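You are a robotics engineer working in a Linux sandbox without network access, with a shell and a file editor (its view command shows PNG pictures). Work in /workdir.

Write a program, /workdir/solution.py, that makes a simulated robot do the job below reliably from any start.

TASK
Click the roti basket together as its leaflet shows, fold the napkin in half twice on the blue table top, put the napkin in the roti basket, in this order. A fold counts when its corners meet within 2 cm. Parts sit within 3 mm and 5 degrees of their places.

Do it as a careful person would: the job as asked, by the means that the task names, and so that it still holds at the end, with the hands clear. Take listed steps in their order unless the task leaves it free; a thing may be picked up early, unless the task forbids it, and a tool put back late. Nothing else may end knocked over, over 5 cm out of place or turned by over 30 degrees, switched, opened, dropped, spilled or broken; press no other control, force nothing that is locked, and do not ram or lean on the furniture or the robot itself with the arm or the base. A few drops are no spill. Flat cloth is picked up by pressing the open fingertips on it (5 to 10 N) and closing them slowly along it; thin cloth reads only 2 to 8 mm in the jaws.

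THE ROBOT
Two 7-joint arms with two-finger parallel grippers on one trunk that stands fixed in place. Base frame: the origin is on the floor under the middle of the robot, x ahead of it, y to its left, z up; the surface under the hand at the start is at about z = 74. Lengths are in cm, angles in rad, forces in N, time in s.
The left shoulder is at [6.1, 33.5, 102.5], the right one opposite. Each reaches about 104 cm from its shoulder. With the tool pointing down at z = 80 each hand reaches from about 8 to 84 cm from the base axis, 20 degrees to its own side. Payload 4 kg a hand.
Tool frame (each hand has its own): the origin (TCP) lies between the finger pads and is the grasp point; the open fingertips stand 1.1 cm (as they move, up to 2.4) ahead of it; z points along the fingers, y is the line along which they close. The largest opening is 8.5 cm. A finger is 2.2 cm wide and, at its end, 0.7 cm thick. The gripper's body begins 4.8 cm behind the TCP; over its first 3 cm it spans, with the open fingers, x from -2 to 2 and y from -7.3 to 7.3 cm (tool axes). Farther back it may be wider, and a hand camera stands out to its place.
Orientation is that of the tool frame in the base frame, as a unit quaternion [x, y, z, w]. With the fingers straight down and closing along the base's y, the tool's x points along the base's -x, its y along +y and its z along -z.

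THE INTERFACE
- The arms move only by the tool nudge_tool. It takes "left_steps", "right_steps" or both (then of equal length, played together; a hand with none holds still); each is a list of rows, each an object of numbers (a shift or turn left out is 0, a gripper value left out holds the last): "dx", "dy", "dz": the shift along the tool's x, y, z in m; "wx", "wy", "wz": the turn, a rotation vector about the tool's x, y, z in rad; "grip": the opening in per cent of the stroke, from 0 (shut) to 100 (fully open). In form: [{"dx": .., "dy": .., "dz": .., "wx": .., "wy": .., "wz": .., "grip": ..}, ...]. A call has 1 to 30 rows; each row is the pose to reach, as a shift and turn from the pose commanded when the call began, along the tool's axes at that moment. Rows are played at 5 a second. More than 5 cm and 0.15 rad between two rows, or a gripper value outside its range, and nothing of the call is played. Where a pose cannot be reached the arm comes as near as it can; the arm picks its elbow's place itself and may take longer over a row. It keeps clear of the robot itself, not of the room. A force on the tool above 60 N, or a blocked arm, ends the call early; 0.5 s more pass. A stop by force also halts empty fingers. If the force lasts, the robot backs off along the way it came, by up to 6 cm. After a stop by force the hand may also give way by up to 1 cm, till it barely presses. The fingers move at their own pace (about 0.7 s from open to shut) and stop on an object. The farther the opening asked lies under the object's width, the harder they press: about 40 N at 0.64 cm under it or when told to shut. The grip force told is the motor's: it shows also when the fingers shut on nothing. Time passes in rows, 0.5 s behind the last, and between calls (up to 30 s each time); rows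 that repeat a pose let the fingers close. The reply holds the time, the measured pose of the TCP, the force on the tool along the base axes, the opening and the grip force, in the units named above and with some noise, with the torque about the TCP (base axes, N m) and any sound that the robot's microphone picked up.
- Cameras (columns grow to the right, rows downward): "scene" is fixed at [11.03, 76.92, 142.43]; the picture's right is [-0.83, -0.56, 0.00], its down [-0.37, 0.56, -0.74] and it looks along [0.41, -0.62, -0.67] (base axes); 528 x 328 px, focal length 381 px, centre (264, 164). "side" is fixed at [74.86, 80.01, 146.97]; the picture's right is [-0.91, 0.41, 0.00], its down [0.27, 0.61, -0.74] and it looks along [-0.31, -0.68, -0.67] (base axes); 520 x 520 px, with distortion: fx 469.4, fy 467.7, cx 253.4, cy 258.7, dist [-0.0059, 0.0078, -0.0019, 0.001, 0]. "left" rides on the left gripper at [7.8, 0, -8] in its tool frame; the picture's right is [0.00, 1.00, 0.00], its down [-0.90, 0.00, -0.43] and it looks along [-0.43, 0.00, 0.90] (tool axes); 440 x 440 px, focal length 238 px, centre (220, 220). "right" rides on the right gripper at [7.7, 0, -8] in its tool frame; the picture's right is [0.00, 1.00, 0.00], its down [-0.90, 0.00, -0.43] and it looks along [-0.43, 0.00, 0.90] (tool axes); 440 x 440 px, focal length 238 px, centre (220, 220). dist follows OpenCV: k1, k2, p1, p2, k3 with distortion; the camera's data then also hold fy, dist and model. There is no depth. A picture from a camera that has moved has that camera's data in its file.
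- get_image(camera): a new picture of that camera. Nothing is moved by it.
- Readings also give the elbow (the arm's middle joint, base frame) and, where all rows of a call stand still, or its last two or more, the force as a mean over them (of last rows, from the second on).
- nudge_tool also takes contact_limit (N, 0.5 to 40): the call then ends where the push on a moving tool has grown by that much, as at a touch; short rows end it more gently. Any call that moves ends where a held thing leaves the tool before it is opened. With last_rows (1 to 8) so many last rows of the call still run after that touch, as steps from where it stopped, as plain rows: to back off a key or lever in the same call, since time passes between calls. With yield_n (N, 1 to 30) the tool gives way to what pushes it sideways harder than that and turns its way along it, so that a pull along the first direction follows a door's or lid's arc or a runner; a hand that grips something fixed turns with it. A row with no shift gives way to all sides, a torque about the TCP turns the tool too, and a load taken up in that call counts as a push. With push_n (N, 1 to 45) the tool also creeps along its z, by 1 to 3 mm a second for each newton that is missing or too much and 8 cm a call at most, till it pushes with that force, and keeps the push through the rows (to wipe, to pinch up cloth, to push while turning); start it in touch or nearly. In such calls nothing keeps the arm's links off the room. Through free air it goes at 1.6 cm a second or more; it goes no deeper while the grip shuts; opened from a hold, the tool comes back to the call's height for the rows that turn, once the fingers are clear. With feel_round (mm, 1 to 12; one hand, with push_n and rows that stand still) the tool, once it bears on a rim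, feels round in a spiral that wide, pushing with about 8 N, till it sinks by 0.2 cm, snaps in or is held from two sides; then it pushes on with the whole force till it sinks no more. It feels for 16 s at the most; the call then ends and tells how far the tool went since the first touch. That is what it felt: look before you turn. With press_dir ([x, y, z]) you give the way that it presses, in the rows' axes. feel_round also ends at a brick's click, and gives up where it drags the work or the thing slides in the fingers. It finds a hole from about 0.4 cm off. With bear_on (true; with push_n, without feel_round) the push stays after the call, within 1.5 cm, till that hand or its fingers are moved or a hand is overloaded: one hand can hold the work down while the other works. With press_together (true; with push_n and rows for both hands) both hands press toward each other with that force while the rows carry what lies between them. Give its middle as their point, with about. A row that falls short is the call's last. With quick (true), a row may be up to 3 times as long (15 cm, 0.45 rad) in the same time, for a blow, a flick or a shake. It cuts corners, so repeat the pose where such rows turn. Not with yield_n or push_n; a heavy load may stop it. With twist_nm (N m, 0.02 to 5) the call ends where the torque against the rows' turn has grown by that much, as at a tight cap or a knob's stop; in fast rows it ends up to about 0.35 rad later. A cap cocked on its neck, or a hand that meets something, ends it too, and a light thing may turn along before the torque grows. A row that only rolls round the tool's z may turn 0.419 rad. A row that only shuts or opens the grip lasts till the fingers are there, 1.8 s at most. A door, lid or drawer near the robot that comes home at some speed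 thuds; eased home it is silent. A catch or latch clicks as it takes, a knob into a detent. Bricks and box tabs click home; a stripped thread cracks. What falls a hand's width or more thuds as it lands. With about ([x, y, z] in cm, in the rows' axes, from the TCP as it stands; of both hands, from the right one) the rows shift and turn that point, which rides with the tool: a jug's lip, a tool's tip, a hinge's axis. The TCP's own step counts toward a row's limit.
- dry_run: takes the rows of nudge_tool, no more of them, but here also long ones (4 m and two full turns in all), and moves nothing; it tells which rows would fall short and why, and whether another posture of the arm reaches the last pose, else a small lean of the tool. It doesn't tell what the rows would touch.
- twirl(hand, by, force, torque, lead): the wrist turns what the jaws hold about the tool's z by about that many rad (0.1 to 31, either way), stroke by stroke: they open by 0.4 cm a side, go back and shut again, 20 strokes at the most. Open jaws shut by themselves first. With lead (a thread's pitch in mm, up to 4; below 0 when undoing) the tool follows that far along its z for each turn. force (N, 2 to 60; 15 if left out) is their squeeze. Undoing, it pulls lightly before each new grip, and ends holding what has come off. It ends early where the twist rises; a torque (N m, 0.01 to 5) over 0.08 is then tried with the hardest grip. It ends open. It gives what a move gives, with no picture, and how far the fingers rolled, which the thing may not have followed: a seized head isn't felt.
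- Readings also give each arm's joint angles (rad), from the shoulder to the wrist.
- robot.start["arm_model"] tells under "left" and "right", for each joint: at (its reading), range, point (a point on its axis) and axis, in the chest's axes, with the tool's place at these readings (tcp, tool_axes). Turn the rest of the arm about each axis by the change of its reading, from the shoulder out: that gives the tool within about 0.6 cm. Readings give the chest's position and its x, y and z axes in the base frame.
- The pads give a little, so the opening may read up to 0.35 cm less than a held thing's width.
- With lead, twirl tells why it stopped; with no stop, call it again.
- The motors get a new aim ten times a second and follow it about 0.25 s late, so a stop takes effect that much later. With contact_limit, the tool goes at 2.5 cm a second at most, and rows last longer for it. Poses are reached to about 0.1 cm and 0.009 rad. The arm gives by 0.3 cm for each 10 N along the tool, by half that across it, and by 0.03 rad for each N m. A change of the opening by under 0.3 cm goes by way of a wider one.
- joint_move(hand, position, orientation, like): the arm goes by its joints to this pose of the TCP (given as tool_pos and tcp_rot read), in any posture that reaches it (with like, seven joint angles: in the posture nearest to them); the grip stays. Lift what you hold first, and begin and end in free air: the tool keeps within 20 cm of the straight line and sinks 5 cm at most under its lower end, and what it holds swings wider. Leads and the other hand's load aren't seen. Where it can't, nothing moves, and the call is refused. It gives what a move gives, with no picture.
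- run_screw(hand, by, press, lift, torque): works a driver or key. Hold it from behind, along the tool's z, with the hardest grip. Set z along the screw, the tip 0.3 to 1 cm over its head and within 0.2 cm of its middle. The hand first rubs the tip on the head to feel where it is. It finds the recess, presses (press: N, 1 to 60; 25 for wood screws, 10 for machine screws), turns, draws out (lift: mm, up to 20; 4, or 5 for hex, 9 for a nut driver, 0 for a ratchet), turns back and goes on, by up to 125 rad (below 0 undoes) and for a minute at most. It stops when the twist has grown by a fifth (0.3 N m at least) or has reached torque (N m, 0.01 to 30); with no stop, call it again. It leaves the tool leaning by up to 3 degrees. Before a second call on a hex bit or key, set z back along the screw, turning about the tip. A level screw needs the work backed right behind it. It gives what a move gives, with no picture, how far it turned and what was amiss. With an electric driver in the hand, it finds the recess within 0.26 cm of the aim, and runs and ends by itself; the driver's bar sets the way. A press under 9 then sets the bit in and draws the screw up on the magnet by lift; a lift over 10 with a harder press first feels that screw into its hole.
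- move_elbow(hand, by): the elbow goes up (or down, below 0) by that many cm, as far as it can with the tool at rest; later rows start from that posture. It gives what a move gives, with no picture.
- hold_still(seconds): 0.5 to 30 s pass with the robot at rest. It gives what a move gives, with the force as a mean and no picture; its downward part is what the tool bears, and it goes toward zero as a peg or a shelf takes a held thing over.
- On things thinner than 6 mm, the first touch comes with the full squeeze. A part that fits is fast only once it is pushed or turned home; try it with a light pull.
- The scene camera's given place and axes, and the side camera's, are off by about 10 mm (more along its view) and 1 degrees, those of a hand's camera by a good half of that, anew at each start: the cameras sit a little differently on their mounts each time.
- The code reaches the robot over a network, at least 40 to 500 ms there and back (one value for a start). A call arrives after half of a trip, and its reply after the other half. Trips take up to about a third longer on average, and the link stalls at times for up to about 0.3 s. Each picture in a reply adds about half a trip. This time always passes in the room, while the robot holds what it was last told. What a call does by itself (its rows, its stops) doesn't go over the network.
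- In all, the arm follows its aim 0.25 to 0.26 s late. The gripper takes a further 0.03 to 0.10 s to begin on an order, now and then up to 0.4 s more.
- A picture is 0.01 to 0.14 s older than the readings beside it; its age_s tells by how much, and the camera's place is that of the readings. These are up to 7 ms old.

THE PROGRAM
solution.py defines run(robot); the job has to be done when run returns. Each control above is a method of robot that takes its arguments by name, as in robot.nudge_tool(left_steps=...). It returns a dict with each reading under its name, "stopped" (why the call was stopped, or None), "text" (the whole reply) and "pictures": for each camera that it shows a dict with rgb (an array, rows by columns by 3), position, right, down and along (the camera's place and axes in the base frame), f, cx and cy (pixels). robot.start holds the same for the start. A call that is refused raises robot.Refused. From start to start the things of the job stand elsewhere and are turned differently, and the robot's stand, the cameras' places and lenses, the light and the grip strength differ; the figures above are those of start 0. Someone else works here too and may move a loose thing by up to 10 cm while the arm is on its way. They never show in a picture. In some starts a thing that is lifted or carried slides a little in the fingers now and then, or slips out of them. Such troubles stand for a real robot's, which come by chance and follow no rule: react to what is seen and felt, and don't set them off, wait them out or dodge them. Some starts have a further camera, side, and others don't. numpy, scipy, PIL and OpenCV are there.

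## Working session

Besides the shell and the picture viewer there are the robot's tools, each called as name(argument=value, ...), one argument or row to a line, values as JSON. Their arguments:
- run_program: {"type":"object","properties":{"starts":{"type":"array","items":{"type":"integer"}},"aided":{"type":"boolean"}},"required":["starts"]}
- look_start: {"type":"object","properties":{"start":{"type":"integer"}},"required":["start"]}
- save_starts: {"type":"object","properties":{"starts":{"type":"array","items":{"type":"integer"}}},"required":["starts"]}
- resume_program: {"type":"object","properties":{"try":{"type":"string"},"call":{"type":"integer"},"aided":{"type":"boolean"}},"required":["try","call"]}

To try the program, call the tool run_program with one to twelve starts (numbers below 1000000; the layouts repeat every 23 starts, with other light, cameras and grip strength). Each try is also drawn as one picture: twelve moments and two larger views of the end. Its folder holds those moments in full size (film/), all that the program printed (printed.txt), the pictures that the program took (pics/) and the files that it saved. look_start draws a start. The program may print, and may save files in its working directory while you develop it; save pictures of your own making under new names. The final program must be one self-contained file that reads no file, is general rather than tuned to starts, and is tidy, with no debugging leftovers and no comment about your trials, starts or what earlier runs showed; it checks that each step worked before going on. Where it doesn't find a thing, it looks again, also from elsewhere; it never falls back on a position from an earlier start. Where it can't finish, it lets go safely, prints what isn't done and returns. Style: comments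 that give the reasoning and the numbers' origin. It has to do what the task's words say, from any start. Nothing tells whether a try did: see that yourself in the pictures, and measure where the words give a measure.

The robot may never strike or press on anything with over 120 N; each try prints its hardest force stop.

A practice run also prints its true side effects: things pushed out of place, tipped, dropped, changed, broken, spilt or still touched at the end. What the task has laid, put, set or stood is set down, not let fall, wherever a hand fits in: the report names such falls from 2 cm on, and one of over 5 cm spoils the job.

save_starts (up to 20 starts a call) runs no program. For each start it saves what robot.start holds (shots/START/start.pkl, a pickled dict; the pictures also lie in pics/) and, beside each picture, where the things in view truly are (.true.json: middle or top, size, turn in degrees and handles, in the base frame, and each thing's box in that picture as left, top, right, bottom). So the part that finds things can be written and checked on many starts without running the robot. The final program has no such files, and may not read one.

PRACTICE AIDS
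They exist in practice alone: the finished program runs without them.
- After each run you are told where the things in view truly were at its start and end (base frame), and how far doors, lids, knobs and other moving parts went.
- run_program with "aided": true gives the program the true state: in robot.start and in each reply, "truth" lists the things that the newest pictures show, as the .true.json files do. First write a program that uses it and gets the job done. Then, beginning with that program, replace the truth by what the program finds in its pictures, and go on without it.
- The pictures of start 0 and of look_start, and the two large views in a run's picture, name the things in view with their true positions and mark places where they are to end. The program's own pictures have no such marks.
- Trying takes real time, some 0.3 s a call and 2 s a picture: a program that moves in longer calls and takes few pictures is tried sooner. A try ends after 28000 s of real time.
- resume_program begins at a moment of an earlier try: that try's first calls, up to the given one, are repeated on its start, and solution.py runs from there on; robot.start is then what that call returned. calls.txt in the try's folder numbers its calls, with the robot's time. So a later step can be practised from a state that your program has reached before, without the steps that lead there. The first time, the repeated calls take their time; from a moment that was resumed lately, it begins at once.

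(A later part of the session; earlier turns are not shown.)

```bash
cd /workdir; cat p5_cloth.py; cat p6_main.py; cat m1.py; cat tr.py; cat l7.py; cat lab.py
```

```text
# --------------------------------------------------------------------- cloth

# The napkin is folded square to the robot: first toward it, then to its left.
NEAR, LEFT = heading(180), heading(90)
DIAGONAL = unit(LEFT - NEAR)    # from the folded napkin's closed corner inward
SCOOP_LEAN = 10
INSET = 3.7     # how far inside the edges the hands pinch; nearer, the edge curls
BITE = 4.1      # cloth between the fingertips; under 3.8 cm it may not buckle


def polyline(knots, steps):
    """Points along straight lines through the knots, the first left out, with
    no number changing by more than its step."""
    knots = np.array(knots, float)
    return np.vstack([np.linspace(a, b, 2 + int(max(abs(b - a) / steps)))[1:]
                      for a, b in zip(knots, knots[1:])])


def cloth_points(view, middle, half, z):
    """The piece of cloth in the square about `middle`, as points on level z."""
    points = lattice(at_height(middle, z), half, 0.1)
    seen = view.sample(view.colour["tan"] + view.colour["pale"], points) > 0.5
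    seen = cv2.morphologyEx(seen.astype(np.uint8), cv2.MORPH_OPEN, np.ones((3, 3)))
    # A plain pale thing next to the cloth has no orange checks near it.
    checks = (view.sample(view.colour["tan"], points) > 0.5).astype(np.uint8)
    near_checks = cv2.dilate(cv2.erode(checks, np.ones((3, 3))), np.ones((41, 41)))
    points = points[largest_patch(seen & near_checks > 0)]
    if len(points) < 8000:
        raise Mishap("the napkin is not where it was")
    return points


def outermost(points, way):
    return points[np.argmax(points @ way)]


def chord(points, through, way):
    """Where the line through a point along `way` enters and leaves the cloth."""
    offsets = points - through
    strip = offsets[abs(offsets @ np.cross(way, UP)) < 1] @ way
    return through + np.outer(np.percentile(strip, (0.3, 99.7)), way)


def both_ends(middle, yaw, reaches):
    """The hands on a line with this heading, their cameras outward."""
    return {hand: tips_at(middle + reach * heading(yaw + side), down(yaw + side))
            for hand, side, reach in zip(HANDS, (0, 180), reaches)}


class Folding:
    """Folds the napkin and puts it in the basket. Limp cloth slips off when it
    is held by its edges, so it is always held by a crease."""

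    def __init__(self, scene):
        self.scene, self.arms = scene, scene.arms

    def pinch(self, tools, width, force, drift=(0, 0, 0), ease=0.0):
        """Sets the open fingertips on the cloth and closes them slowly along it.
        The tool shifts by `drift`, in its axes, for each cm that they close.
        From the opening `ease` on they stop pressing."""
        arms, here = self.arms, flat(0, 0, 0, 0)

        def together(rows, **options):
            arms.nudge(**{hand + "_steps": rows for hand in tools}, **options)

        def closing(start, end):
            widths = np.r_[start, np.linspace(start, end, 2 + int((start - end) / 0.38)), end]
            # The fingers follow their orders about one row late.
            return [arms.row(here, here.shifted((start - was) * np.array(drift)), now)
                    for was, now in zip(widths, widths[1:])]

        for height, step in ((5, ROW_SHIFT), (0.8, 1.5)):
            goals = {hand: tool.shifted(height * UP) for hand, tool in tools.items()}
            if not arms.move_both(goals, step, grip=width):
                arms.fail(" or the ".join(tools))
        together([{}] * 8, push_n=force)
        together(closing(width, ease), push_n=force)
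        if ease:
            together([arms.row(here, here.backed(0.35), None)])
            together(closing(ease, 0))
        # Shut by an order of its own, as cloth that shifts can end the rows early.
        together([{"grip": 0.0}, {}])
        self.check_hold(tools)

    def check_hold(self, hands):
        """A crease reads 0.15 cm or more in the fingers."""
        if any(self.arms.opening(hand) < 0.1 for hand in hands):
            raise Mishap("the fingers have no hold of the napkin")

    def carry(self, paths):
        if not self.arms.play(paths):
            self.arms.fail(" or the ".join(paths))
        self.check_hold(paths)

    def retried(self, take):
        """A pinch that comes up empty leaves the cloth lying, so it is tried
        again after a new look."""
        arms = self.arms
        for _ in range(3):
            try:
                return take()
            except Mishap as mishap:
                print(f"{mishap}; looking again")
                low = [hand for hand in HANDS if arms.pose(hand).p[2] < TABLE + 5]
                if low:
                    arms.grip(low, BITE)
                    arms.move_both({hand: arms.pose(hand).shifted(6 * UP) for hand in low}, 1.5)
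        raise Trouble("the napkin could not be picked up")

    def middle_line(self):
        """The flat napkin's middle, and the places for the left and the right
        hand. Its edges are not straight, so these are measured from the edges
        next to them."""
        scene = self.scene
        square = scene.loose[NAPKIN][0]
        view = scene.look_down("right", square.p, 36)
        square = search(view, NAPKIN, square.p, 11)[0][1]
        points = cloth_points(view, square.p, 18, square.p[2])
        scene.loose[NAPKIN] = [square]
        yaw = wrap(square.yaw, 90)
        corners = [outermost(points, heading(yaw + way)) for way in (45, 135, 225, 315)]
        sides = np.linalg.norm(corners - np.roll(corners, 1, 0), axis=1)
        if abs(sides - 2 * NAPKIN.half[0]).max() > 2.5:
            raise Trouble("the napkin does not lie flat")
        middle, across = np.mean(corners, 0), heading(yaw + 90)
        ends = chord(points, middle, -across) - np.outer((INSET, -INSET), across)
        return middle, *(chord(points, end, heading(yaw)).mean(0) for end in ends)

    def take_middle(self):
        """Pinches both ends of the middle line. Returns its middle, its heading
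        and how far the hands are from the middle."""
        middle, left, right = self.middle_line()
        across = unit(left - right)
        reaches = np.array([(left - middle) @ across, (middle - right) @ across])
        middle, yaw = right + reaches[1] * across, azimuth(across)
        for hand in HANDS[::-1]:
            self.arms.travel(hand, both_ends(middle + 9 * UP, yaw, reaches)[hand], BITE)
        # Once the ridge stands, pressing fingers would only crumple it.
        self.pinch(both_ends(middle, yaw, reaches), BITE, 7, ease=2.3)
        return middle, yaw, reaches

    def fold_once(self, crease):
        """Both hands lift the middle line till the halves hang side by side,
        then draw them down flat, with the crease's middle at `crease`. The
        right hand keeps its hold; returns how far from the middle that is."""
        arms = self.arms
        middle, yaw, reaches = self.retried(self.take_middle)
        # Half the napkin hangs 13 cm from the fingers; 21 cm lays it out straight.
        hanging = at_height(crease - 21 * NEAR, middle[2] + 17)
        risen = at_height(middle + 0.77 * (hanging - middle), hanging[2])

        def draw(knots, steps):
            poses = [both_ends(knot[:3], knot[3], reaches + knot[4]) for knot in polyline(knots, steps)]
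            self.carry({hand: [pose[hand] for pose in poses] for hand in HANDS})

        # The hands spread by 0.1 cm each, which keeps the crease taut with 2 to 4 N.
        draw([(*middle, yaw, -0.1), (*risen, 90, 0.1), (*hanging, 90, 0.1)], (1.2, 1.2, 1.2, 3, 1))
        # A hem that still swings would be tucked under as it meets the table.
        arms.robot.hold_still(seconds=4)
        draw([(*hanging, 90, 0.1), (*crease[:2], middle[2] + 0.6, 90, 0.1)], 0.85)
        tool = arms.pose("left")
        arms.play({"left": [tool] * 3}, grip=2.1)
        arms.go("left", tool.shifted(3 * NEAR + 2.5 * UP), step=0.7)
        arms.go("left", tool.shifted(3 * NEAR + 10 * UP), step=2)
        self.scene.park("left")
        return reaches[1]

    def fold_again(self, crease, half):
        """The right hand takes its end of the crease in a half circle to the
        other end, round the far side. The half that it leads rolls over in a
        cone, so both layers stay held."""
        arms, hand = self.arms, "right"

        def on_circle(angle, z):
            # The crease rises from the table by about 1.6 cm with no more length.
            radius = np.sqrt(half ** 2 - max(0, z - 1.6) ** 2)
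            return tips_at(crease + radius * heading(angle - 90) + z * UP, down(angle - 90))

        knots = [(0, 0.7), (15, 4), (45, 6), (135, 6), (163, 4), (178.5, 1.6)]
        self.carry({hand: [on_circle(*knot) for knot in polyline(knots, (6, 1.5))]})
        end = on_circle(*knots[-1])

        def beside(near, z):
            return end.shifted(near * NEAR + (z - 1.6) * UP)

        arms.play({hand: [end] * 2}, grip=1.5)
        arms.go(hand, beside(0.5, 3), beside(1, 6), step=0.8)
        # The pinched ridge stands up and holds the top layer back. Shut fingers
        # press it over and draw it a little toward the robot.
        arms.go(hand, beside(-1, 5), grip=0)
        arms.go(hand, beside(-0.5, 2.5), beside(1.3, 1.0), step=0.6)
        arms.nudge(right_steps=[{}] * 8, push_n=3)
        arms.move(hand, arms.pose(hand).shifted(1.2 * NEAR), step=0.21, push_n=2)
        arms.go(hand, arms.pose(hand).shifted(6 * UP), step=1.5)

    def fold(self, crease):
        self.fold_again(crease, self.fold_once(crease))
        self.scene.loose[NAPKIN] = [flat(*(crease + 7 * (LEFT - NEAR))[:2], 0)]

    def scoop(self):
        """Takes all layers by the closed corner. One finger pins them, while the
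        other one, which is lower, comes in along the table from 1 cm outside."""
        middle, inward, lean = self.scene.loose[NAPKIN][0].p, DIAGONAL, SCOOP_LEAN
        view = self.scene.look_down("right", middle, 28)
        corner = outermost(cloth_points(view, middle, 14, TABLE + 0.4), -inward)
        axes = down(azimuth(inward) - 90, lean, azimuth(inward))
        sine, cosine = np.sin(np.radians(lean)), np.cos(np.radians(lean))
        width, across = (BITE + 1) / cosine, cosine * inward + sine * UP
        tips = at_height(corner - inward, TABLE + 0.7 * sine) + width / 2 * across
        drift = (0, (cosine ** 2 - 0.5) * (across @ axes[:, 1]), 0.1)
        tool = Pose(tips, axes).backed(tip_ahead(width))
        self.arms.travel("right", tool.shifted(7 * UP), width)
        self.pinch({"right": tool.shifted(0.4 * UP)}, width, 6, drift)

    def put_in(self):
        """Draws the napkin by its closed corner over the rim. The layers would
        fan out if it hung free or went round a bend, so it trails straight
        behind the hand. It comes in askew to fit in the basket, with the side
        of the first crease ahead, on which the rim can't catch a layer."""
        arms, scene, hand = self.arms, self.scene, "right"
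        scene.locate(scene.hide_seated(scene.look_down(hand, scene.basket.p, 30)), BASKET, scene.basket)
        self.retried(self.scoop)
        start = at_height(arms.pose(hand).point([0, 0, TIP]), TABLE)
        first, last = azimuth(DIAGONAL), 58 + wrap(scene.basket.yaw, 180)

        def tool(point, z, trail=last, lean=0):
            return tips_at(point + z * UP, down(trail - 90, lean, trail))

        def before(cm):
            return at_height(scene.basket.p, TABLE) + cm * heading(last) + 0.5 * heading(last + 90)

        # 11 cm up, the cloth clears the trim and its end still drags.
        self.carry({hand: arms.route(hand, [
            tool(start - DIAGONAL, 2.5, first, SCOOP_LEAN),
            tool((start + before(18)) / 2, 8, (first + 2 * last) / 3, SCOOP_LEAN / 2),
            tool(before(18), 11)], 1.2)})
        end = tool(before(-7.2), 3.7)
        for goals in ([tool(before(4), 11)], [tool(before(-3.7), 6.3), end]):
            self.carry({hand: arms.route(hand, goals, 1.1)})
        arms.play({hand: [end] * 2}, grip=2.5)
        arms.go(hand, end.backed(3), tool(before(-3), 16), step=1)
        scene.look_down(hand, scene.basket.p, 30)


# ----------------------------------------------------------------------- job

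BASKET_YAW = 40


def places(scene):
    """Where the middle of the napkin's first crease is to lie: near the table's
    edge and clear of the holder. And the basket's place: beside the flat
    napkin, in line with the way that the folded one is drawn."""
    napkin = scene.loose[NAPKIN][0]
    x = max(39, scene.near_edge + 6.5)
    y = min(8 - 0.8 * (x - 39), scene.loose[HOLDER][0].p[1] - 19)
    basket_y = min(y - 34, napkin.point(NAPKIN.box)[:, 1].min() - 16)
    return np.array([x, y, TABLE]), flat(x + 0.34 * (y - basket_y), basket_y, BASKET_YAW)


def withdraw(scene):
    """Sets down whatever the hands hold, and takes them clear."""
    arms = scene.arms
    for hand in HANDS:
        try:
            arms.put_down(hand)
            if scene.right_end is not None:
                scene.park(hand)
        except (Trouble, arms.robot.Refused) as trouble:
            print(trouble)


def run(robot):
    scene = Scene(Arms(robot))
    assembly, folding = Assembly(scene), Folding(scene)
    steps = [("finding the things", scene.first_look),
             ("the grids", lambda: assembly.install(GRIDS)),
             ("the trims", lambda: assembly.install(TRIMS)),
             ("setting the basket ready", lambda: assembly.move_basket(places(scene)[1])),
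             ("the handles", lambda: assembly.install(HANDLES)),
             ("folding the napkin", lambda: folding.fold(places(scene)[0])),
             ("putting the napkin in the basket", folding.put_in)]
    try:
        while steps:
            steps[0][1]()
            steps.pop(0)
    except (Trouble, robot.Refused) as trouble:
        print(f"Stopped, as {trouble}. Not done: {', '.join(name for name, _ in steps)}.")
    withdraw(scene)
def final(scene):
    T={}
    for cam in('scene','left','right'):
        r=scene.arms.robot.get_image(camera=cam)
        for t in r.get('truth') or []:
            if 'centre' in t: T[t['name'],tuple(t['centre'])]=t
    B=[t for t in T.values() if t['name']=='roti basket']
    for part in(GRIDS,TRIMS,HANDLES):
        for t in T.values():
            if B and t['name']==NAME[part.shape.name]:
                e=min(((tpose(B[0])@seat).inverse()@tpose(t) for seat in part.seats),key=lambda e:np.linalg.norm(e.p)); print('FINAL',part.shape.name,e.p,round(wrap(e.yaw,180)),t['tilt'])
def run(robot):
    start_log(); scene=Scene(Arms(robot)); A,F=Assembly(scene),Folding(scene)
    for st in (scene.first_look,lambda:A.install(GRIDS),lambda:A.install(TRIMS),lambda:A.move_basket(places(scene)[1]),lambda:A.install(HANDLES),lambda:(F.fold(places(scene)[0]),F.put_in())):
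        try: st()
        except Exception as e:
            traceback.print_exc(file=sys.stdout); print('FAIL',e)
            try: withdraw(scene)
            except Exception: traceback.print_exc(file=sys.stdout)
    withdraw(scene); nap(F,'end'); final(scene); print('DONE',scene.arms.reply['t'])
def trace(F,tag):
    r=F.arms.robot.get_image(camera='left'); D.n+=1; cv2.imwrite(f"{D.n:03d}_tr.png",r['pictures']['left']['rgb'][...,::-1])
    t=([t for t in r['truth'] if t['name']=='napkin'] or [truth_nap(F)])[0]; c=np.array(t['own_corners']); tip=F.arms.pose('right').point([0,0,TIP]); r=unit((c.mean(0)-tip)*[1,1,0]); tg=np.cross(UP,r); e=c[1:]-c[0]
    print(f"TR {tag:>6} max {max(np.linalg.norm(a-b) for a in c for b in c):.1f} t",(e@tg).round(1),'r',(e@r).round(1),'z',(c[:,2]-74).round(1),'az',round(azimuth(r)),f"L {np.linalg.norm(c[0]-tip):.1f}")
def transfer(F,V):
    scene,arms,hand,g=F.scene,F.arms,'right',V.get; print('VAR',V); state(F,'flat')
    scene.locate(scene.hide_seated(scene.look_down(hand,scene.basket.p,30)),BASKET,scene.basket)
    F.retried(F.scoop)
    start=at_height(arms.pose(hand).point([0,0,TIP]),TABLE); first,last=45,90+g('skew',20)+wrap(scene.basket.yaw,180); H=g('H',12.5); back=g('back',0); end=g('end',-7.5); roll=g('roll',0)
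    arms.travel('left',Pose(start+[-2,24,20],down(-85,70)),STROKE)
    tool=lambda p,z,trail=last,lean=0,roll=0:tips_at(p+z*UP,turn(heading(trail),roll)@down(trail-90,lean,trail))
    before=lambda cm:at_height(scene.basket.p,TABLE)+cm*heading(last)+g('side',-0.5)*heading(last-90)
    arms.go(hand,tool(start-DIAGONAL,2.5,first,10),tool((start+before(18))/2,min(8,H-1.5),(first+2*last)/3,5+back/2,roll/2),tool(before(18),min(H,12),last,back,roll),step=1.2); trace(F,'18')
    zs=lambda s:np.interp(s,[end,end+3.5,g('s1',4),14,18],[3.7,6.3,H,H,min(H,12)])
    for ss in ((14,11),(6,),(4,2,0),(-2,end+3.5),(end,)):
        arms.go(hand,*[tool(before(s),zs(s),last,back,roll*np.interp(s,[end,2],[0,1])) for s in ss],step=g('step',1.1)); trace(F,f'{ss[-1]:.0f}')
    P=arms.pose(hand); arms.play({hand:[P]*2},grip=2.5); arms.go(hand,P.backed(3),tool(before(-3),16),step=1)
    state(F,'end'); scene.look_down(hand,scene.basket.p,30)
def pipeline(robot,last):
    start_log(); scene=Scene(Arms(robot)); A,F=Assembly(scene),Folding(scene)
    for st in (scene.first_look,lambda:A.install(GRIDS),lambda:A.install(TRIMS),lambda:A.move_basket(places(scene)[1]),lambda:A.install(HANDLES),lambda:(F.fold(places(scene)[0]),last(F))):
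        try: st()
        except Exception as e:
            traceback.print_exc(file=sys.stdout); print('FAIL',e)
            try: withdraw(scene)
            except Exception: traceback.print_exc(file=sys.stdout)
    withdraw(scene); final(scene); print('DONE',scene.arms.reply['t'])
def final(scene):
    T={}
    for cam in('scene','left','right'):
        r=scene.arms.robot.get_image(camera=cam)
        for t in r.get('truth') or []:
            if 'centre' in t: T[t['name'],tuple(t['centre'])]=t
    B=[t for t in T.values() if t['name']=='roti basket']
    for part in(GRIDS,TRIMS,HANDLES):
        for t in T.values():
            if B and t['name']==NAME[part.shape.name]:
                e=min(((tpose(B[0])@seat).inverse()@tpose(t) for seat in part.seats),key=lambda e:np.linalg.norm(e.p)); print('FINAL',part.shape.name,e.p,round(wrap(e.yaw,180)),t['tilt'])
STARTS=[14,8,11,12,16,15,6,22,7,20,3,9]
VARS=[dict(H=9.5,skew=-25),dict(H=12.5,skew=-25),dict(H=11,skew=-35),dict(H=11,skew=-15)]*3
def run(robot): pipeline(robot,lambda F:transfer(F,VARS[STARTS.index(D.start)]))
LAY=[0,2,4,5,7,8,11,12,14,15,16,19]
def truth_nap(s):
    r=s.arms.robot.get_image(camera='scene'); t=[t for t in r['truth'] if t['name']=='napkin']
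    if not t: r=s.arms.robot.get_image(camera='right'); t=[t for t in r['truth'] if t['name']=='napkin']
    D.pic=r; return t[0]
def state(s,tag,pic=False):
    t=truth_nap(s); c=np.array(t['own_corners']); K=np.array(t['corners']); r=unit((c.mean(0)-K.mean(0))*[1,1,0]); tg=np.cross(UP,r); e=(c[1:]-c[0])
    if pic: D.n+=1; cv2.imwrite(f"{D.n:03d}_{tag}.png",list(D.pic['pictures'].values())[0]['rgb'][...,::-1])
    d=max(np.linalg.norm(a-b) for a in c for b in c)
    print(f"ST {tag:6s} max {d:.1f} t",(e@tg).round(1),'r',(e@r).round(1),'z',(c[:,2]-74).round(1),'top',t.get('top_z'),'op',s.arms.opening('right'),'dir',round(azimuth(r)),'mid',K.mean(0)[:2].round(1)); return c,K
def lab_fold(robot):
    start_log(); scene=Scene(Arms(robot)); F=Folding(scene); a=scene.arms
    for hand,y in zip(HANDS,(28,-28)): a.unwind(hand,Pose([40,y,112],down(0,25)))
    scene.near_edge,scene.right_end=table_bounds([scene.look(h) for h in HANDS]); scene.survey({NAPKIN:1}); scene.calibrate('right')
    m=scene.loose[NAPKIN][0].p; crease=np.array([max(m[0]-14,scene.near_edge+6),max(m[1],-4),74.])
    F.fold(crease); return scene,F,a,crease
def resume(robot):
    import glob,fcntl
    start_log()
    with open(f'/workdir/q{D.start}.txt','r+') as f:
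        fcntl.flock(f,fcntl.LOCK_EX); L=f.read().splitlines(); f.seek(0); f.truncate(); f.write(''.join(l+'\n' for l in L[1:]))
    V=eval(L[0]); print('VAR',V)
    recs=[pickle.load(open(f,'rb')) for f in sorted(glob.glob(f"/workdir/runs/{V['run']:03d}_start{D.start}/*.pkl"))]
    st=pickle.load(open(f'/workdir/shots/{D.start%23}/start.pkl','rb')); r=robot.nudge_tool(right_steps=[{}])
    class R: pass
    p=R(); p.start=st; a=Arms(p); a.robot=robot; a.reply=r; a.aim={h:a.pose(h) for h in HANDS}
    d=[x for x in recs if x['last']['t']>=r['t']-2][0]; s=Scene(a); SH={x.name:x for x in s.loose}; s.near_edge,s.right_end=d['bounds']
    for n,v in d['loose'].items(): s.loose[SH[n]]=[Pose(*x) for x in v]
    s.seated=[(SH[n],Pose(*x)) for n,x in d['seated']]
    for x in recs: s.mount[x['cam']]=Pose(*x['mount'])
    return s,Folding(s),a,V
```

```bash
cd /workdir; cat p1_motion.py; cat dev2.py
```

```text
import itertools
import time
from collections import namedtuple

import cv2
import numpy as np
from scipy.optimize import least_squares
from scipy.spatial.transform import Rotation

HANDS = ("left", "right")
UP = np.array([0.0, 0.0, 1.0])
TABLE = 74.0            # height of the table top, from the task sheet
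TIP = 2.42              # nearly shut fingertips ahead of the TCP, by touch
STROKE = 8.53           # opening at grip 100
ROW_SHIFT = 4.5         # a row may shift 5 cm and turn 0.15 rad
ROW_TURN = 0.14
REACH = 72.0            # shoulder to wrist: 73.5 stretched, less a reserve
CAMERA = np.array([7.7, 0, -8])     # a hand's camera in the tool's frame,
SIGHT = np.array([-0.43, 0, 0.9])   # and the way it looks
CRUISE = 91.0           # the open fingers then clear the basket's handles


class Trouble(Exception):
    """A step did not work."""


class Mishap(Trouble):
    """A thing is not where it was thought to be; a new look may mend that."""


# ------------------------------------------------------------------ geometry

def unit(v):
    return np.asarray(v, float) / np.linalg.norm(v)


def heading(degrees):
    a = np.radians(degrees)
    return np.array([np.cos(a), np.sin(a), 0.0])


def azimuth(v):
    return np.degrees(np.arctan2(v[1], v[0]))


def wrap(degrees, period=360.0):
    return (degrees + period / 2) % period - period / 2


def turn(axis, degrees):
    return Rotation.from_rotvec(unit(axis) * np.radians(degrees)).as_matrix()


def at_height(p, z):
    return np.array([p[0], p[1], z])


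def down(side, lean=0.0, toward=None):
    """Tool axes with the fingers down and the camera on the azimuth `side`.

    The fingers then swing by `lean` degrees to the azimuth `toward`, which is
    the camera's side if left out."""
    x = heading(side)
    axes = np.column_stack([x, np.cross(-UP, x), -UP])
    way = x if toward is None else heading(toward)
    return turn(np.cross(way, UP), lean) @ axes


class Pose:
    """A place `p` and axes `R`; a @ b is b, given in a's frame."""

    def __init__(self, p, R):
        self.p, self.R = np.array(p, float), np.array(R, float)

    def __matmul__(self, other):
        return Pose(self.point(other.p), self.R @ other.R)

    def point(self, local):
        return self.p + np.asarray(local, float) @ self.R.T

    def local(self, point):
        return (np.asarray(point, float) - self.p) @ self.R

    def inverse(self):
        return Pose(-self.p @ self.R, self.R.T)

    def shifted(self, by):
        return Pose(self.p + by, self.R)

    def backed(self, cm):
        return self.shifted(-cm * self.R[:, 2])

    @property
    def yaw(self):
        return azimuth(self.R[:, 0])


class Rough(Pose):
    """The pose of a part that has fallen; it is known to a few mm only."""


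def flat(x, y, yaw, z=TABLE):
    return Pose([x, y, z], turn(UP, yaw))


def tip_ahead(opening):
    """The fingertips draw back as the fingers open (measured by touch)."""
    return np.interp(opening, [1.7, 3.0, 5.1, 7.3, STROKE], [TIP, 2.35, 2.06, 1.54, 1.08])


def tips_at(point, axes):
    return Pose(point, axes).backed(TIP)


def between(a, b, step=ROW_SHIFT, extra_turns=0, rows=1):
    """Poses on the straight way from a to b. The tool's z swings the short
    way; the roll about it can take whole turns more or less."""
    normal = np.cross(a.R[:, 2], b.R[:, 2])
    sine = np.linalg.norm(normal)
    swing = normal / max(sine, 1e-9) * np.arctan2(sine, a.R[:, 2] @ b.R[:, 2])
    swung = Rotation.from_rotvec(swing).as_matrix() @ a.R
    roll = Rotation.from_matrix(swung.T @ b.R).as_rotvec()[2]
    roll += 2 * np.pi * extra_turns
    count = max(rows, np.linalg.norm(b.p - a.p) / step,
                np.hypot(np.linalg.norm(swing), roll) / ROW_TURN)
    count = int(np.ceil(count))
    return [Pose(a.p + (b.p - a.p) * f,
                 Rotation.from_rotvec(swing * f).as_matrix() @ a.R
                 @ Rotation.from_rotvec([0, 0, roll * f]).as_matrix())
            for f in np.arange(1, count + 1) / count]


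# ---------------------------------------------------------------------- arms

class Arms:
    """Moves the hands to poses in the base frame."""

    def __init__(self, robot):
        self.robot = robot
        self.reply = robot.start
        self.snaps = 0      # how many times a part was heard to snap in
        self.aim = {hand: self.pose(hand) for hand in HANDS}
        self.shoulder, self.roll_sign = {}, {}
        for hand in HANDS:
            model = robot.start["arm_model"][hand]
            joint = np.array(model["point"])
            self.shoulder[hand] = joint[1] + robot.start["chest position"]
            self.upper_arm = np.linalg.norm(joint[3] - joint[1])
            self.forearm = np.linalg.norm(joint[5] - joint[3])
            self.hand_length = np.linalg.norm(model["tcp"] - joint[5])
            # The right arm counts its last joint the other way round.
            self.roll_sign[hand] = np.sign(np.dot(model["axis"][6], -UP))

    def pose(self, hand):
        axes = Rotation.from_quat(self.reply[hand + "_tcp_rot"]).as_matrix()
        return Pose(self.reply[hand + "_tool_pos"], axes)

    def opening(self, hand):
        return self.reply[hand + "_opening"]

    def posture(self, hand, pose):
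        """Shoulder-to-wrist distance, wrist bend and wrist roll (degrees) of
        the arm at this pose, with the elbow straight up."""
        wrist = pose.backed(self.hand_length).p
        span = np.linalg.norm(wrist - self.shoulder[hand])
        along = (wrist - self.shoulder[hand]) / span
        a, b = self.upper_arm, self.forearm
        d = np.clip(span, a - b + 0.1, a + b - 0.1)
        foot = (a * a - b * b + d * d) / (2 * d)
        rise = unit(UP - along * along[2]) * np.sqrt(a * a - foot * foot)
        fore = unit((d - foot) * along - rise) @ pose.R
        return span, np.degrees(np.arccos(fore[2])), -azimuth(fore)

    def strain(self, hand, pose):
        """Near 0 for an easy pose, over 1 for one at the arm's limits."""
        span, bend, roll = self.posture(hand, pose)
        # The elbow folds to 24 cm, the wrist bends 117 and rolls 175 degrees;
        # past 150 the arm swings its elbow far out to spare the wrist.
        # A nearly straight wrist has to spin fast for a small move.
        return max((span - REACH + 6) / 6, (31 - span) / 5, (bend - 102) / 12,
                   (25 - bend) / 18, (abs(roll) - 110) / 45, 0.0)

    def unwind(self, hand, pose):
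        """Goes by the joints to a pose in free air, ending elbow up."""
        span, bend, roll = self.posture(hand, pose)
        way = azimuth(pose.backed(self.hand_length).p - self.shoulder[hand])
        sign = self.roll_sign[hand]
        like = np.radians([-sign * way, 35, 0, 75, 0, bend, sign * roll])
        self.reply = self.robot.joint_move(
            hand=hand, position=pose.p.tolist(), like=like.tolist(),
            orientation=Rotation.from_matrix(pose.R).as_quat().tolist())
        self.aim[hand] = self.pose(hand)

    def route(self, hand, goals, step=ROW_SHIFT):
        """Poses through the goals, rolling the way that the wrist can go."""
        here = self.pose(hand)
        joint = self.reply[hand + "_joint angles"][6] * self.roll_sign[hand]
        roll = np.degrees(joint)
        roll += wrap(self.posture(hand, here)[2] - roll)
        poses = []
        for goal in goals:
            for pose in between(here, goal):
                roll += wrap(self.posture(hand, pose)[2] - roll)
            # A little overwinding is better than a whole turn on a short way.
            turns = -round(roll / 360) if abs(roll) > 190 else 0
            poses += between(here, goal, step, turns)
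            here, roll = goal, roll + 360 * turns
        return poses

    def nudge(self, **arguments):
        self.reply = self.robot.nudge_tool(**arguments)
        self.aim = {hand: self.pose(hand) for hand in HANDS}
        self.snaps += any("heard" in line and "snap" in line
                          for line in self.reply["text"].splitlines())

    def play(self, paths, grip=None, **options):
        """Runs the hands through lists of poses of equal length. Returns
        whether they got to the end."""
        count = len(next(iter(paths.values())))
        done = 0
        while done < count:
            # 21 rows turn less than half a turn, so no rotation vector flips.
            batch = min(21, count - done)
            starts = {hand: self.aim[hand] for hand in paths}
            lead = max(len(between(starts[h], paths[h][done])) for h in paths)
            if lead > 1:
                batch = 1
            steps, ends = {}, {}
            for hand, start in starts.items():
                poses = between(start, paths[hand][done], rows=lead)
                poses = (poses + paths[hand][done + 1:done + batch])[:21]
                steps[hand + "_steps"] = [self.row(start, pose, grip)
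                                          for pose in poses]
                ends[hand] = poses[-1]
            self.nudge(**steps, **options)
            if self.reply["stopped"] or "out of reach" in self.reply["text"]:
                return False
            # Rows count from the commanded pose, which each move misses anew
            # by about 0.05 cm. So the readings correct it only by a quarter.
            for hand, end in ends.items():
                told = self.pose(hand)
                if np.linalg.norm(told.p - end.p) < 0.25 and "push_n" not in options:
                    self.aim[hand] = between(end, told, rows=4)[0]
            done += batch if lead <= 21 else 0
        return True

    @staticmethod
    def row(start, pose, grip):
        step = start.inverse() @ pose
        numbers = [*step.p / 100, *Rotation.from_matrix(step.R).as_rotvec()]
        row = dict(zip(("dx", "dy", "dz", "wx", "wy", "wz"), map(float, numbers)))
        if grip is not None:
            row["grip"] = float(min(100, 100 * grip / STROKE))
        return row

    def move(self, hand, *goals, step=ROW_SHIFT, **options):
        return self.play({hand: self.route(hand, goals, step)}, **options)

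    def move_both(self, goals, step=ROW_SHIFT, **options):
        """Straight to the goals, all hands in the same time."""
        rows = max(len(between(self.pose(h), g, step)) for h, g in goals.items())
        return self.play({h: between(self.pose(h), g, step, rows=rows)
                          for h, g in goals.items()}, **options)

    def grip(self, hands, opening):
        row = {"grip": float(min(100, 100 * opening / STROKE))}
        aim = self.aim
        self.nudge(**{hand + "_steps": [row] for hand in hands})
        if not self.reply["stopped"]:
            self.aim = aim

    def go(self, hand, *goals, **options):
        """A move through free air, which has to succeed."""
        if not self.move(hand, *goals, **options):
            self.fail(hand)

    def fail(self, hand):
        why = self.reply["stopped"] or "the pose is out of reach"
        if "left the tool" in why:
            raise Mishap("it slipped out of the fingers")
        raise Trouble(f"the {hand} hand did not get there: {why}")

    def let_go(self, hand, gape):
        self.grip([hand], gape)
        self.go(hand, self.pose(hand).backed(4.5), step=1.5)

    def put_down(self, hand):
        """Lowers whatever the hand may still hold till it touches, and lets go."""
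        if self.opening(hand) < STROKE - 0.5:
            if self.reply[hand + "_grasp_force"] > 10 and self.opening(hand) > 0.1:
                tool = self.pose(hand)
                self.move(hand, Pose(at_height(tool.p, TABLE), tool.R), step=0.4, contact_limit=2)
            self.let_go(hand, np.clip(self.opening(hand) + 1.2, 2.4, STROKE))

    def travel(self, hand, goal, grip=None):
        """To a pose by way of the air above the things. The hand backs along
        its fingers, or rises and rights itself if that is easier on the arm."""
        def raised(pose):
            if pose.p[2] >= CRUISE:
                return pose
            return min(pose.backed((pose.p[2] - CRUISE) / pose.R[2, 2]),
                       Pose(at_height(pose.p, CRUISE), down(pose.yaw)),
                       key=lambda way: max(0.85, self.strain(hand, way)))

        there = self.move(hand, raised(self.pose(hand)), raised(goal), goal, grip=grip)
        if self.reply["stopped"]:
            self.fail(hand)
        # The arm may have drifted into a posture that doesn't reach the goal,
        # or flipped its shoulder over, whose first joint then soon runs out.
        if not there or self.reply[hand + "_joint angles"][1] < -0.4:
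            self.go(hand, raised(self.pose(hand)))
            self.unwind(hand, raised(goal).backed(5))
            self.go(hand, goal, grip=grip)


# ---- dev hooks
import os,sys,pickle,traceback,time
np.set_printoptions(precision=2,suppress=True,linewidth=200)
class D: n=0; fits=[]; truth=[]; rec=None; out=sys.stdout; all={}
NAME={'basket':'roti basket','grid':'steam grid','trim':'rim trim','handle':'basket handle'}
def tpose(t):
    n=t['name']; x,y,z=t['centre']
    dy,dz={'steam grid':(90,-0.05),'rim trim':(0,0.65),'basket handle':(90,2.05),'roti basket':(0,-2.25)}[n]
    return flat(x,y,t['yaw']+dy,z+dz)
def terr(shape,P):
    T=[t for t in D.truth if t['name']==NAME.get(shape.name) and 'centre' in t]
    if not T: return 'no truth'
    t=min(T,key=lambda t:np.linalg.norm(tpose(t).p-P.p)); e=tpose(t).inverse()@P
    return f"err {e.p} {wrap(e.yaw,180):.1f} tilt {np.degrees(np.arccos(min(1,P.R[2,2]))):.1f}/{t['tilt']}"
def nums(P): return np.r_[P.p,np.degrees(Rotation.from_matrix(P.R).as_rotvec())]
def pp(P): return None if P is None else (P.p,P.R)
def save(**k):
    D.rec.update(k); pickle.dump(D.rec,open(D.rec['file'],'wb'))
def hook(cls,name):
    def deco(f):
        old=getattr(cls,name); setattr(cls,name,lambda s,*a,**k:f(old,s,*a,**k))
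    return deco
@hook(Scene,'look')
def _(old,s,hand,tag=None):
    time.sleep(0.3); r=s.arms.robot.get_image(camera=hand); p=r['pictures'][hand]; D.n+=1; D.truth=r.get('truth') or []
    f=sys._getframe(2); f=f.f_back if f.f_code.co_name.startswith('<') else f
    tag=f"{D.n:03d}_{tag or f.f_code.co_name}_{hand[0]}"; cv2.imwrite(tag+'.png',p['rgb'][...,::-1])
    D.rec=dict(file=tag+'.pkl',cam=hand,pic=p,truth=D.truth,mount=pp(s.mount[hand]),last={k:v for k,v in s.arms.reply.items() if k not in('pictures','truth')},
        loose={sh.name:[pp(x) for x in v] for sh,v in s.loose.items() if sh is not LYING},seated=[(sh.name,pp(x)) for sh,x in s.seated],bounds=(s.near_edge,s.right_end)); save()
    for t in D.truth:
        if 'centre' in t and 'tilt' in t and t['name'].startswith(('roti basket l',)): D.all['leaf']=t
    return View(p,s.mount[hand],s.arms.pose(hand),s.arms.opening(hand))
@hook(Arms,'nudge')
def _(old,s,**k):
    old(s,**k); r=s.reply; notes=[l[:140] for l in r['text'].split('\n') if 'reach' in l or 'heard' in l]
    if r['stopped'] or notes:
        h=[h for h in HANDS if h+'_steps' in k][0]
        print('    !',h[0],r['t'],np.array(r[h+'_tool_pos']),'F',r[h+'_wrist_force'],(r['stopped'] or '').replace('the force on the tool changed','')[:90],notes)
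_fit=fit
def fit(view,shape,pose,freedom,axes=None,reaches=(8,4,2)):
    P,sup=_fit(view,shape,pose,freedom,axes,reaches); who=sys._getframe(1).f_code.co_name
    if who in('pick','confirm'):
        print(f"   {D.n:03d} {who} {shape.name} sup {sup:.2f} moved {np.linalg.norm(P.p-pose.p):.2f}",terr(shape,P)); save(**{'fit_'+shape.name:(pp(pose),pp(P),sup)})
    D.fits.append((P,sup))
    if who=='measure_held': D.sups.append(round(float(sup),2))
    return P,sup
@hook(Scene,'refine')
def _(old,s,view,shape,expected,*sighted):
    D.fits=[]; start=(*sighted,None)[0]
    try: return old(s,view,shape,expected,*sighted)
    finally:
        P,sup=max(D.fits,key=lambda f:f[1]); print(f"   {D.n:03d} refine {shape.name} sup {sup:.2f}/{D.fits[0][1]:.2f} moved {np.linalg.norm(P.p-expected.p):.2f}",terr(shape,P)); save(**{'fit_'+shape.name:(pp(start or expected),pp(P),sup)})
@hook(Scene,'sightings')
def _(old,s,view,shape,middle,half,*a):
    f=old(s,view,shape,middle,half,*a)
    if half>12: print(f"   {D.n:03d} sight {shape.name}",[(round(float(a),2),p.p[:2].round(1).tolist(),round(float(p.yaw))) for a,p in f])
    return f
@hook(Scene,'calibrate')
def _(old,s,hand): old(s,hand); print('mount',hand,nums(s.mount[hand]),s.arms.reply['t'])
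@hook(Assembly,'choose')
def _(old,s,part,seats):
    pose,p=old(s,part,seats); z=(pose@p.take).R[:,2]
    print(f"== {part.shape.name:6s} {p.hand:5s} t {s.arms.reply['t']:.0f} cost {p.cost:5.2f} at {pose.p[:2].round(1)} {pose.yaw:4.0f} lean x{np.degrees(np.arcsin(z[0])):3.0f} y{np.degrees(np.arcsin(z[1])):3.0f} cam {(pose@p.take).yaw:4.0f}->{(p.goal@p.hold).yaw:4.0f} to {p.goal.p.round(1)} {p.goal.yaw:4.0f} {'' if p.seat else 'STOP'}"); return pose,p
@hook(Assembly,'choose_lying')
def _(old,s):
    pose,p=old(s); print(f"== lying {p.hand} t {s.arms.reply['t']:.0f} cost {p.cost:.2f} at {pose.p.round(1)} {pose.yaw:.0f} cam {(pose@p.take).yaw:.0f} lean {np.degrees(np.arccos(min(1,-p.take.R[2,2]))):.0f} direct {hands_over(p)}"); return pose,p
_settle=settle
def settle(*a):
    r=_settle(*a); D.settled[id(r[1])]=r[0]; return r
D.settled={}
@hook(Scene,'fallen_in')
def _(old,s,views,shape,middle,half,*a):
    R=old(s,views,shape,middle,half,*a); T=[t for t in D.truth if t['name']==NAME[shape.name] and 'centre' in t]
    print(f"   {D.n:03d} fallen{len(views)} {shape.name} at {middle[:2].round()}",[(round(float(D.settled[id(p)]),2),p.p.round(1).tolist(),round(p.yaw),round(np.degrees(np.arccos(min(1,p.R[2,2]))))) for p in R[:3]],'' if len(views)==1 and R else [(t['centre'],t.get('yaw'),t.get('tilt')) for t in T]); return R
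@hook(Assembly,'feel_for')
def _(old,s,part,pose,plan):
    try: return old(s,part,pose,plan)
    finally: print('   felt',(pose@plan.take).local(s.arms.pose(plan.hand).p)); s.scene.look(plan.hand,'felt')
@hook(Assembly,'pick')
def _(old,s,part,pose,plan):
    try: return old(s,part,pose,plan)
    finally: print('   grip',s.arms.opening(plan.hand),s.arms.reply[plan.hand+'_grasp_force'])
@hook(Assembly,'measure_held')
def _(old,s,view,part,guesses,margin):
    D.sups=[]; h=old(s,view,part,guesses,margin)
    print(f"   {D.n:03d} held",D.sups,'change',nums(guesses[-1].inverse()@h),terr(part.shape,view.camera@h)); save(held=(part.shape.name,pp(guesses[-1]),pp(h))); return h
def seat_err(s,hand,part,tool):
    s.scene.look(hand,'in'); B=[t for t in D.truth if t['name']=='roti basket' and 'centre' in t]; T=[t for t in D.truth if t['name']==NAME[part.shape.name]]
    if B and T:
        t=min(T,key=lambda t:np.linalg.norm(tpose(t).p-tool.p)); e=min(((tpose(B[0])@seat).inverse()@tpose(t) for seat in part.seats),key=lambda e:np.linalg.norm(e.p)); return f"true {e.p} {wrap(e.yaw,180):.0f} tilt {t['tilt']}"
    return ''
@hook(Assembly,'seat')
def _(old,s,hand,part,tool,over,out,attempt):
    a=s.arms; ok=(globals().get('SEAT') or (lambda o,*x:o(*x)))(old,s,hand,part,tool,over,out,attempt); F=a.reply[hand+'_wrist_force']
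    print(f"RES {part.shape.name} #{attempt} {'OK' if ok else 'NO'} short {a.pose(hand).p[2]-tool.p[2]:.2f} F {F}",seat_err(s,hand,part,tool)); return ok
def nap(s,tag,cam='scene'):
    r=s.arms.robot.get_image(camera=cam); D.n+=1; cv2.imwrite(f"{D.n:03d}_{tag}.png",r['pictures'][cam]['rgb'][...,::-1])
    t=[t for t in r.get('truth') or [] if t['name']=='napkin']
    if t:
        c=np.array(t[0]['own_corners']); print('NAP',tag,s.arms.reply['t'],c.tolist(),'top',t[0].get('top_z'),'d',np.array([np.linalg.norm(c[i]-c[j]) for i,j in((0,3),(1,2),(0,1),(2,3),(0,2),(1,3))]),'op',[s.arms.opening(h) for h in HANDS]); return c
@hook(Folding,'middle_line')
def _(old,s):
    m,l,r=old(s); c=np.array([t for t in D.truth if t['name']=='napkin'][0]['own_corners']) if D.truth else None
    print('== napkin',m,l,r,'' if c is None else f"err {m-c.mean(0)} {l-(c[0]+c[3])/2} {r-(c[1]+c[2])/2}"); return m,l,r
@hook(Folding,'pinch')
def _(old,s,tools,*a,**k):
    try: old(s,tools,*a,**k)
    finally: nap(s,'pinch')
@hook(Folding,'fold_once')
def _(old,s,*a): r=old(s,*a); nap(s,'fold1'); return r
@hook(Folding,'fold_again')
def _(old,s,*a): old(s,*a); nap(s,'fold2')
@hook(Folding,'carry')
def _(old,s,paths):
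    try: old(s,paths)
    finally: nap(s,'carry')
def start_log():
    sys.stdout=open('log.txt','w',buffering=1); D.start=int(os.getcwd().split('start')[-1].split('_')[0])
```

```bash
cd /workdir; cat p3_scene.py
```

```text
# --------------------------------------------------------------------- scene

# How far a thing that stands on the table may be off its presumed pose.
STANDING = np.array([1, 1, 0.05, 0.12, 0.12, 5])
CROSS = [(0, 0), (-1, 0), (1, 0), (0, -1), (0, 1)]

# Places to look from: hand, x from the table's near edge, y from the robot's
# middle, height, and the tool's heading and lean. A lean of 25 degrees points
# the camera straight down.
LOOKOUTS = [("right", 9, -28, 112, 0, 32), ("left", 9, 22, 112, 0, 32),
            ("right", -2, -36, 108, 0, 24), ("left", -2, 36, 108, 0, 24),
            ("right", 24, -38, 102, -10, 35), ("left", 18, 40, 102, 10, 32),
            ("right", 18, -12, 104, 10, 32), ("right", 10, -46, 102, -20, 28)]


def aligned(pose, like):
    """Basket and parts look the same after half a turn."""
    return pose @ flat(0, 0, 180, 0) if pose.R[:, 0] @ like.R[:, 0] < 0 else pose


def distance(a, b):
    return np.linalg.norm((a.p - b.p)[:2])


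def overlap(shape, pose, other_shape, other_pose, margin=0.0):
    """The area that two things share on the table, the first one widened."""
    def outline(shape, pose, margin):
        corners = shape.box[[0, 2, 6, 4]]
        return pose.point(corners + margin * np.sign(corners))[:, :2].astype(np.float32)

    return cv2.intersectConvexConvex(outline(shape, pose, margin),
                                     outline(other_shape, other_pose, 0))[0]


def gripper(opening):
    """Points on the fingers, and on the camera and the box opposite it."""
    backs, gap = np.arange(0, 11.0), opening / 2
    widths = np.interp(backs, (0, 3.7, 4.9, 8.6), (gap + 0.7, gap + 1.2, gap + 3.2, 6.6))
    sides = [spread((-1.2, 1.2), (-y, y), TIP - back) for back, y in zip(backs, widths)]
    housing = [spread((-5.9, 0, 5, 10.1), (-4.5, 0, 4.5), -back) for back in (7.5, 13)]
    return np.vstack(sides + housing)


class Scene:
    """Where the things are, as last seen."""

    def __init__(self, arms):
        self.arms = arms
        self.mount = dict.fromkeys(HANDS, small_pose(np.zeros(6)))
        self.near_edge = self.right_end = None
        self.loose = {shape: [] for shape in
                      (BASKET, GRID, TRIM, HANDLE, LYING, HOLDER, NAPKIN, LEAFLET)}
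        self.seated = []    # (shape, pose in the basket's frame)

    @property
    def basket(self):
        return self.loose[BASKET][0]

    def look(self, hand):
        arms = self.arms
        time.sleep(0.3)     # a picture is up to 0.14 s old, and the arm still settles
        picture = arms.robot.get_image(camera=hand)["pictures"][hand]
        return View(picture, self.mount[hand], arms.pose(hand), arms.opening(hand))

    def park(self, hand):
        """Clear of the other hand's work and of the room's wall, which is just
        past the table's right end. The wrist stays well ahead: with the upper
        arm upright, the shoulder can flip over."""
        rest = Pose([42, 54, 105], down(30))
        if hand == "right":
            rest = Pose([28, max(self.right_end + 17, -52), 107], down(0, -25))
        if np.linalg.norm(self.arms.pose(hand).p - rest.p) > 2:
            self.arms.travel(hand, rest, grip=STROKE)

    def clear_way_for(self, hand):
        self.park(HANDS[1 - HANDS.index(hand)])

    def look_down(self, hand, point, height):
        """A view from straight above the point, which shows well over the fingers;
        or from farther ahead or back, if the arm needs that."""
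        x, y = point[0], max(point[1], self.right_end + 14)
        options = []
        for ahead in (0, 5, -5, 10, -10, 15):
            axes = down(0, 8 - np.degrees(np.arctan2(ahead, height)))
            options.append(Pose([x + ahead, y, TABLE + height] - axes @ CAMERA, axes))
        goal = min(options, key=lambda pose: max(0.8, self.arms.strain(hand, pose)))
        self.clear_way_for(hand)
        self.arms.travel(hand, goal, STROKE)
        return self.look(hand)

    def sightings(self, view, shape, middle, half, share=1.0):
        """Poses of loose things of this shape in the view, with their scores.
        `share` of such a thing has to show."""
        found, least = [], share * shape.sure[0]
        for score, pose in search(view, shape, middle, half, count=3) if shape.marks else ():
            support = 0.0
            if score >= least and shape.bodies:
                pose, support = fit(view, shape, pose, STANDING)
            if score >= least and support >= shape.sure[1] and self.on_table(view, shape, pose):
                found.append((score + support, pose))
        return found

    def on_table(self, view, shape, pose):
        """What is in the basket or printed on the leaflet is no loose thing."""
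        x, y, _ = pose.p
        front = 30 if shape is LEAFLET else 0   # the leaflet stands behind the work
        if not (front < x - self.near_edge < 68 and 0 < y - self.right_end < 125):
            return False
        sight = pose.p + np.outer(np.linspace(0, 1, 40), view.camera.p - pose.p)
        skip = [s for s in self.loose if s is shape or s not in (BASKET, LEAFLET)]
        return self.clearance(sight, skip) > 0

    def survey(self, wanted):
        """Looks from one place after another till it has found as many things
        of each shape as `wanted` says."""
        found = {shape: [] for shape in wanted}
        for number, (hand, x, y, z, side, lean) in enumerate(LOOKOUTS):
            self.clear_way_for(hand)
            # Nearer than 44 cm the upper arm would lean back and could swing
            # into the wall; the hand then stays ahead and looks back.
            ahead = max(0, 44 - self.near_edge - x)
            place = [self.near_edge + x + ahead, max(y, self.right_end + 16), z]
            self.arms.travel(hand, Pose(place, down(side, lean - 1.2 * ahead)), STROKE)
            view = self.look(hand)
            middle = view.cast(view.centre - (0, 50), TABLE)
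            for shape, count in wanted.items():
                found[shape] += self.sightings(view, shape, middle, 38)
                poses = []
                for _, pose in sorted(found[shape], key=lambda f: -f[0]):
                    if all(overlap(shape, pose, shape, other, 0.5) < 3 for other in poses):
                        poses.append(pose)
                found[shape] = [f for f in found[shape] if f[1] in poses]
                like = (self.loose[shape] + poses)[:1]
                if poses:
                    self.loose[shape] = [aligned(pose, *like) for pose in poses[:count]]
            # A leaflet that the first looks miss is far from the work.
            missing = [shape.name for shape, count in wanted.items()
                       if len(found[shape]) < count and (shape is not LEAFLET or number < 1)]
            if not missing:
                return
        raise Trouble("not found: " + ", ".join(missing))

    def fallen_in(self, views, shape, middle, half, share=1.0):
        """Poses, the likeliest first, of a part that lies on the table, in the
        basket or on its rim, and that is none of those known."""
        known = [pose.p for other, pose in self.things() if other.name == shape.name]
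        elsewhere = [other for other in self.loose if other is not LEAFLET]

        def is_new(pose):
            pixel = views[0].project(pose.p)
            gaps = [np.linalg.norm(views[0].cast(pixel, p[2]) - p) for p in known]
            return min([*gaps, self.clearance(pose.p[None], elsewhere)]) > 1.3

        def unknown(found):
            return sorted((f for f in found if is_new(f[1])), key=lambda f: -f[0])

        level = unknown([found for floor in (0, 1.8, 3.6) for found in
                         search(views[0], shape, middle, half, 3, TABLE + floor)])
        poses = []
        for score, pose in unknown([settle(views, shape, pose) for _, pose in level[:6]]):
            if score > share * shape.sure[0] and all(distance(pose, p) > 4 for p in poses):
                poses.append(pose)
        return poses

    def find_fallen(self, shape, places):
        """Looks for a part over these places and then over the rest of the table.
        One view tells where it may be; three from near by tell how it lies."""
        rest = spread(self.near_edge + np.array([12, 32]), np.arange(self.right_end + 18, 60, 24))
        visited = []
        for place in [*places, *sorted(rest, key=lambda p: np.linalg.norm(p - places[0]))]:
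            if any(np.linalg.norm((place - other)[:2]) < 8 for other in visited):
                continue
            visited.append(place)
            hand = "left" if place[1] > 0 else "right"
            view = self.look_down(hand, place, 27)
            for guess in self.fallen_in([view], shape, place, 18, 0.7)[:2]:
                views = [self.look_down(hand, guess.p + 7 * heading(way), 24)
                         for way in (70, 180, 290)]
                for pose in self.fallen_in(views, shape, guess.p, 5):
                    return pose
        return None

    def first_look(self):
        """Finds the table and the napkin, calibrates both hand cameras on the
        napkin, and then finds all other things."""
        for hand, y in zip(HANDS, (28, -28)):
            self.arms.unwind(hand, Pose([40, y, 112], down(0, 25)))
        self.near_edge, self.right_end = table_bounds([self.look(hand) for hand in HANDS])
        self.survey({NAPKIN: 1})
        for hand in HANDS:
            self.calibrate(hand)
        self.survey({LEAFLET: 1, BASKET: 1, NAPKIN: 1, HOLDER: 1, GRID: 2, TRIM: 2})
        self.loose[HANDLE] = self.slots()

    def slots(self):
        """Where the handles stand in their holder."""
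        return [self.loose[HOLDER][0] @ flat(0, y, 0, HANDLE.rest - HOLDER.rest)
                for y in (-3.5, 3.5)]

    def forget(self, pose):
        for poses in self.loose.values():
            poses[:] = [other for other in poses if other is not pose]

    def calibrate(self, hand):
        arms, own = self.arms, 1 if hand == "left" else -1
        self.clear_way_for(hand)
        for shift in (0, -4):
            middle, views = self.loose[NAPKIN][0].p, []
            for side, lean, away in ((0, 15, 36), (-90, 25, 24), (-40, 0, 22),
                                     (20, -10, 22), (90, 0, 24)):
                axes = down(own * side, lean)
                back = axes @ (CAMERA + away * SIGHT)
                options = [Pose(middle - back + (shift - 3, own * y, 0), axes)
                           for y in range(4, 17, 3)]
                goal = min(options, key=lambda pose: max(arms.strain(hand, pose), 0.8))
                (arms.go if views else arms.travel)(hand, goal, grip=STROKE)
                views.append(self.look(hand))
            mount = fit_mount(views, middle)
            if mount:
                self.mount[hand] = mount
                return
            self.survey({NAPKIN: 1})
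        raise Trouble(f"the {hand} hand's camera could not be calibrated")

    def confirm(self, view, shape, expected):
        """Checks a thing that has just been measured; what is left to correct is
        the error of one short move of the arm."""
        pose, support = fit(view, shape, expected, [0.05, 0.05, 0.02, 0.05, 0.05, 0.25], reaches=(4, 2))
        if support < 0.6 * shape.sure[1]:
            raise Mishap(f"a {shape.name} is not where it was")
        return pose

    def refine(self, view, shape, expected, *sighted):
        """Measures a loose thing where it is expected, and notes its pose. From
        near by, a few mm put its edges out of a fit's reach; so there are five."""
        starts = [flat(*pose.p[:2], pose.yaw, TABLE + shape.rest) @ flat(x, y, 0, 0)
                  for pose in (*sighted, expected) for x, y in 0.45 * np.array(CROSS)]
        pose, support = max((fit(view, shape, start, STANDING) for start in starts),
                            key=lambda f: f[1])
        # A grid that is one row of holes off fits half, and so does a trim
        # that is shifted along itself.
        if support < (0.55 if shape in (GRID, TRIM) else shape.sure[1]):
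            raise Mishap(f"a {shape.name} is not where it was")
        self.loose[shape] = [pose] + [p for p in self.loose[shape] if p is not expected]
        return pose

    def locate(self, view, shape, expected):
        """The same for a thing that somebody may have moved by up to 10 cm."""
        others = [pose for pose in self.loose[shape] if pose is not expected]
        found = self.sightings(view, shape, expected.p, 11, 0.6 if shape is BASKET else 1)
        found = [(score, pose) for score, pose in found
                 if all(distance(pose, other) > 3 for other in others)]
        found.sort(key=lambda f: -f[0])
        return self.refine(view, shape, expected, *(aligned(p, expected) for _, p in found[:1]))

    def hide_seated(self, view):
        """Seated trims and handles cover edges of the basket."""
        for shape, seat in self.seated:
            if shape is not GRID:
                view.hide(shape.bodies, self.basket @ seat)
        return view

    def things(self):
        for shape, poses in self.loose.items():
            yield from ((shape, pose) for pose in poses)
        yield from ((shape, self.basket @ seat) for shape, seat in self.seated)

    def clearance(self, points, skip=()):
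        """The least gap from the points to the room's wall and to the things,
        but for the shapes and poses in `skip`. The basket counts as solid."""
        gap = points[:, 1].min() - self.right_end
        for shape, pose in self.things():
            if shape is NAPKIN or shape in skip or pose in skip:
                continue
            x, y, z = pose.local(points).T
            across = 0.81 * y + 0.59 * z if shape is LEAFLET else abs(y) - shape.half[1]
            gap = min(gap, np.max([abs(x) - shape.half[0], across, z - shape.top], 0).min())
        return gap

    def room(self, tool, points, skip):
        """The clearance of points on a tool, which may be inside the basket."""
        if abs(self.basket.local(tool.point([0, 0, TIP]))[:2]).max() > 9.6:
            return self.clearance(tool.point(points), skip)
        x, y, z = self.basket.local(tool.point(points)).T
        inside = np.maximum(9.8 - np.maximum(abs(x), abs(y)), z - BASKET.top).min()
        return min(inside, self.clearance(tool.point(points), (*skip, BASKET, GRID)))
```

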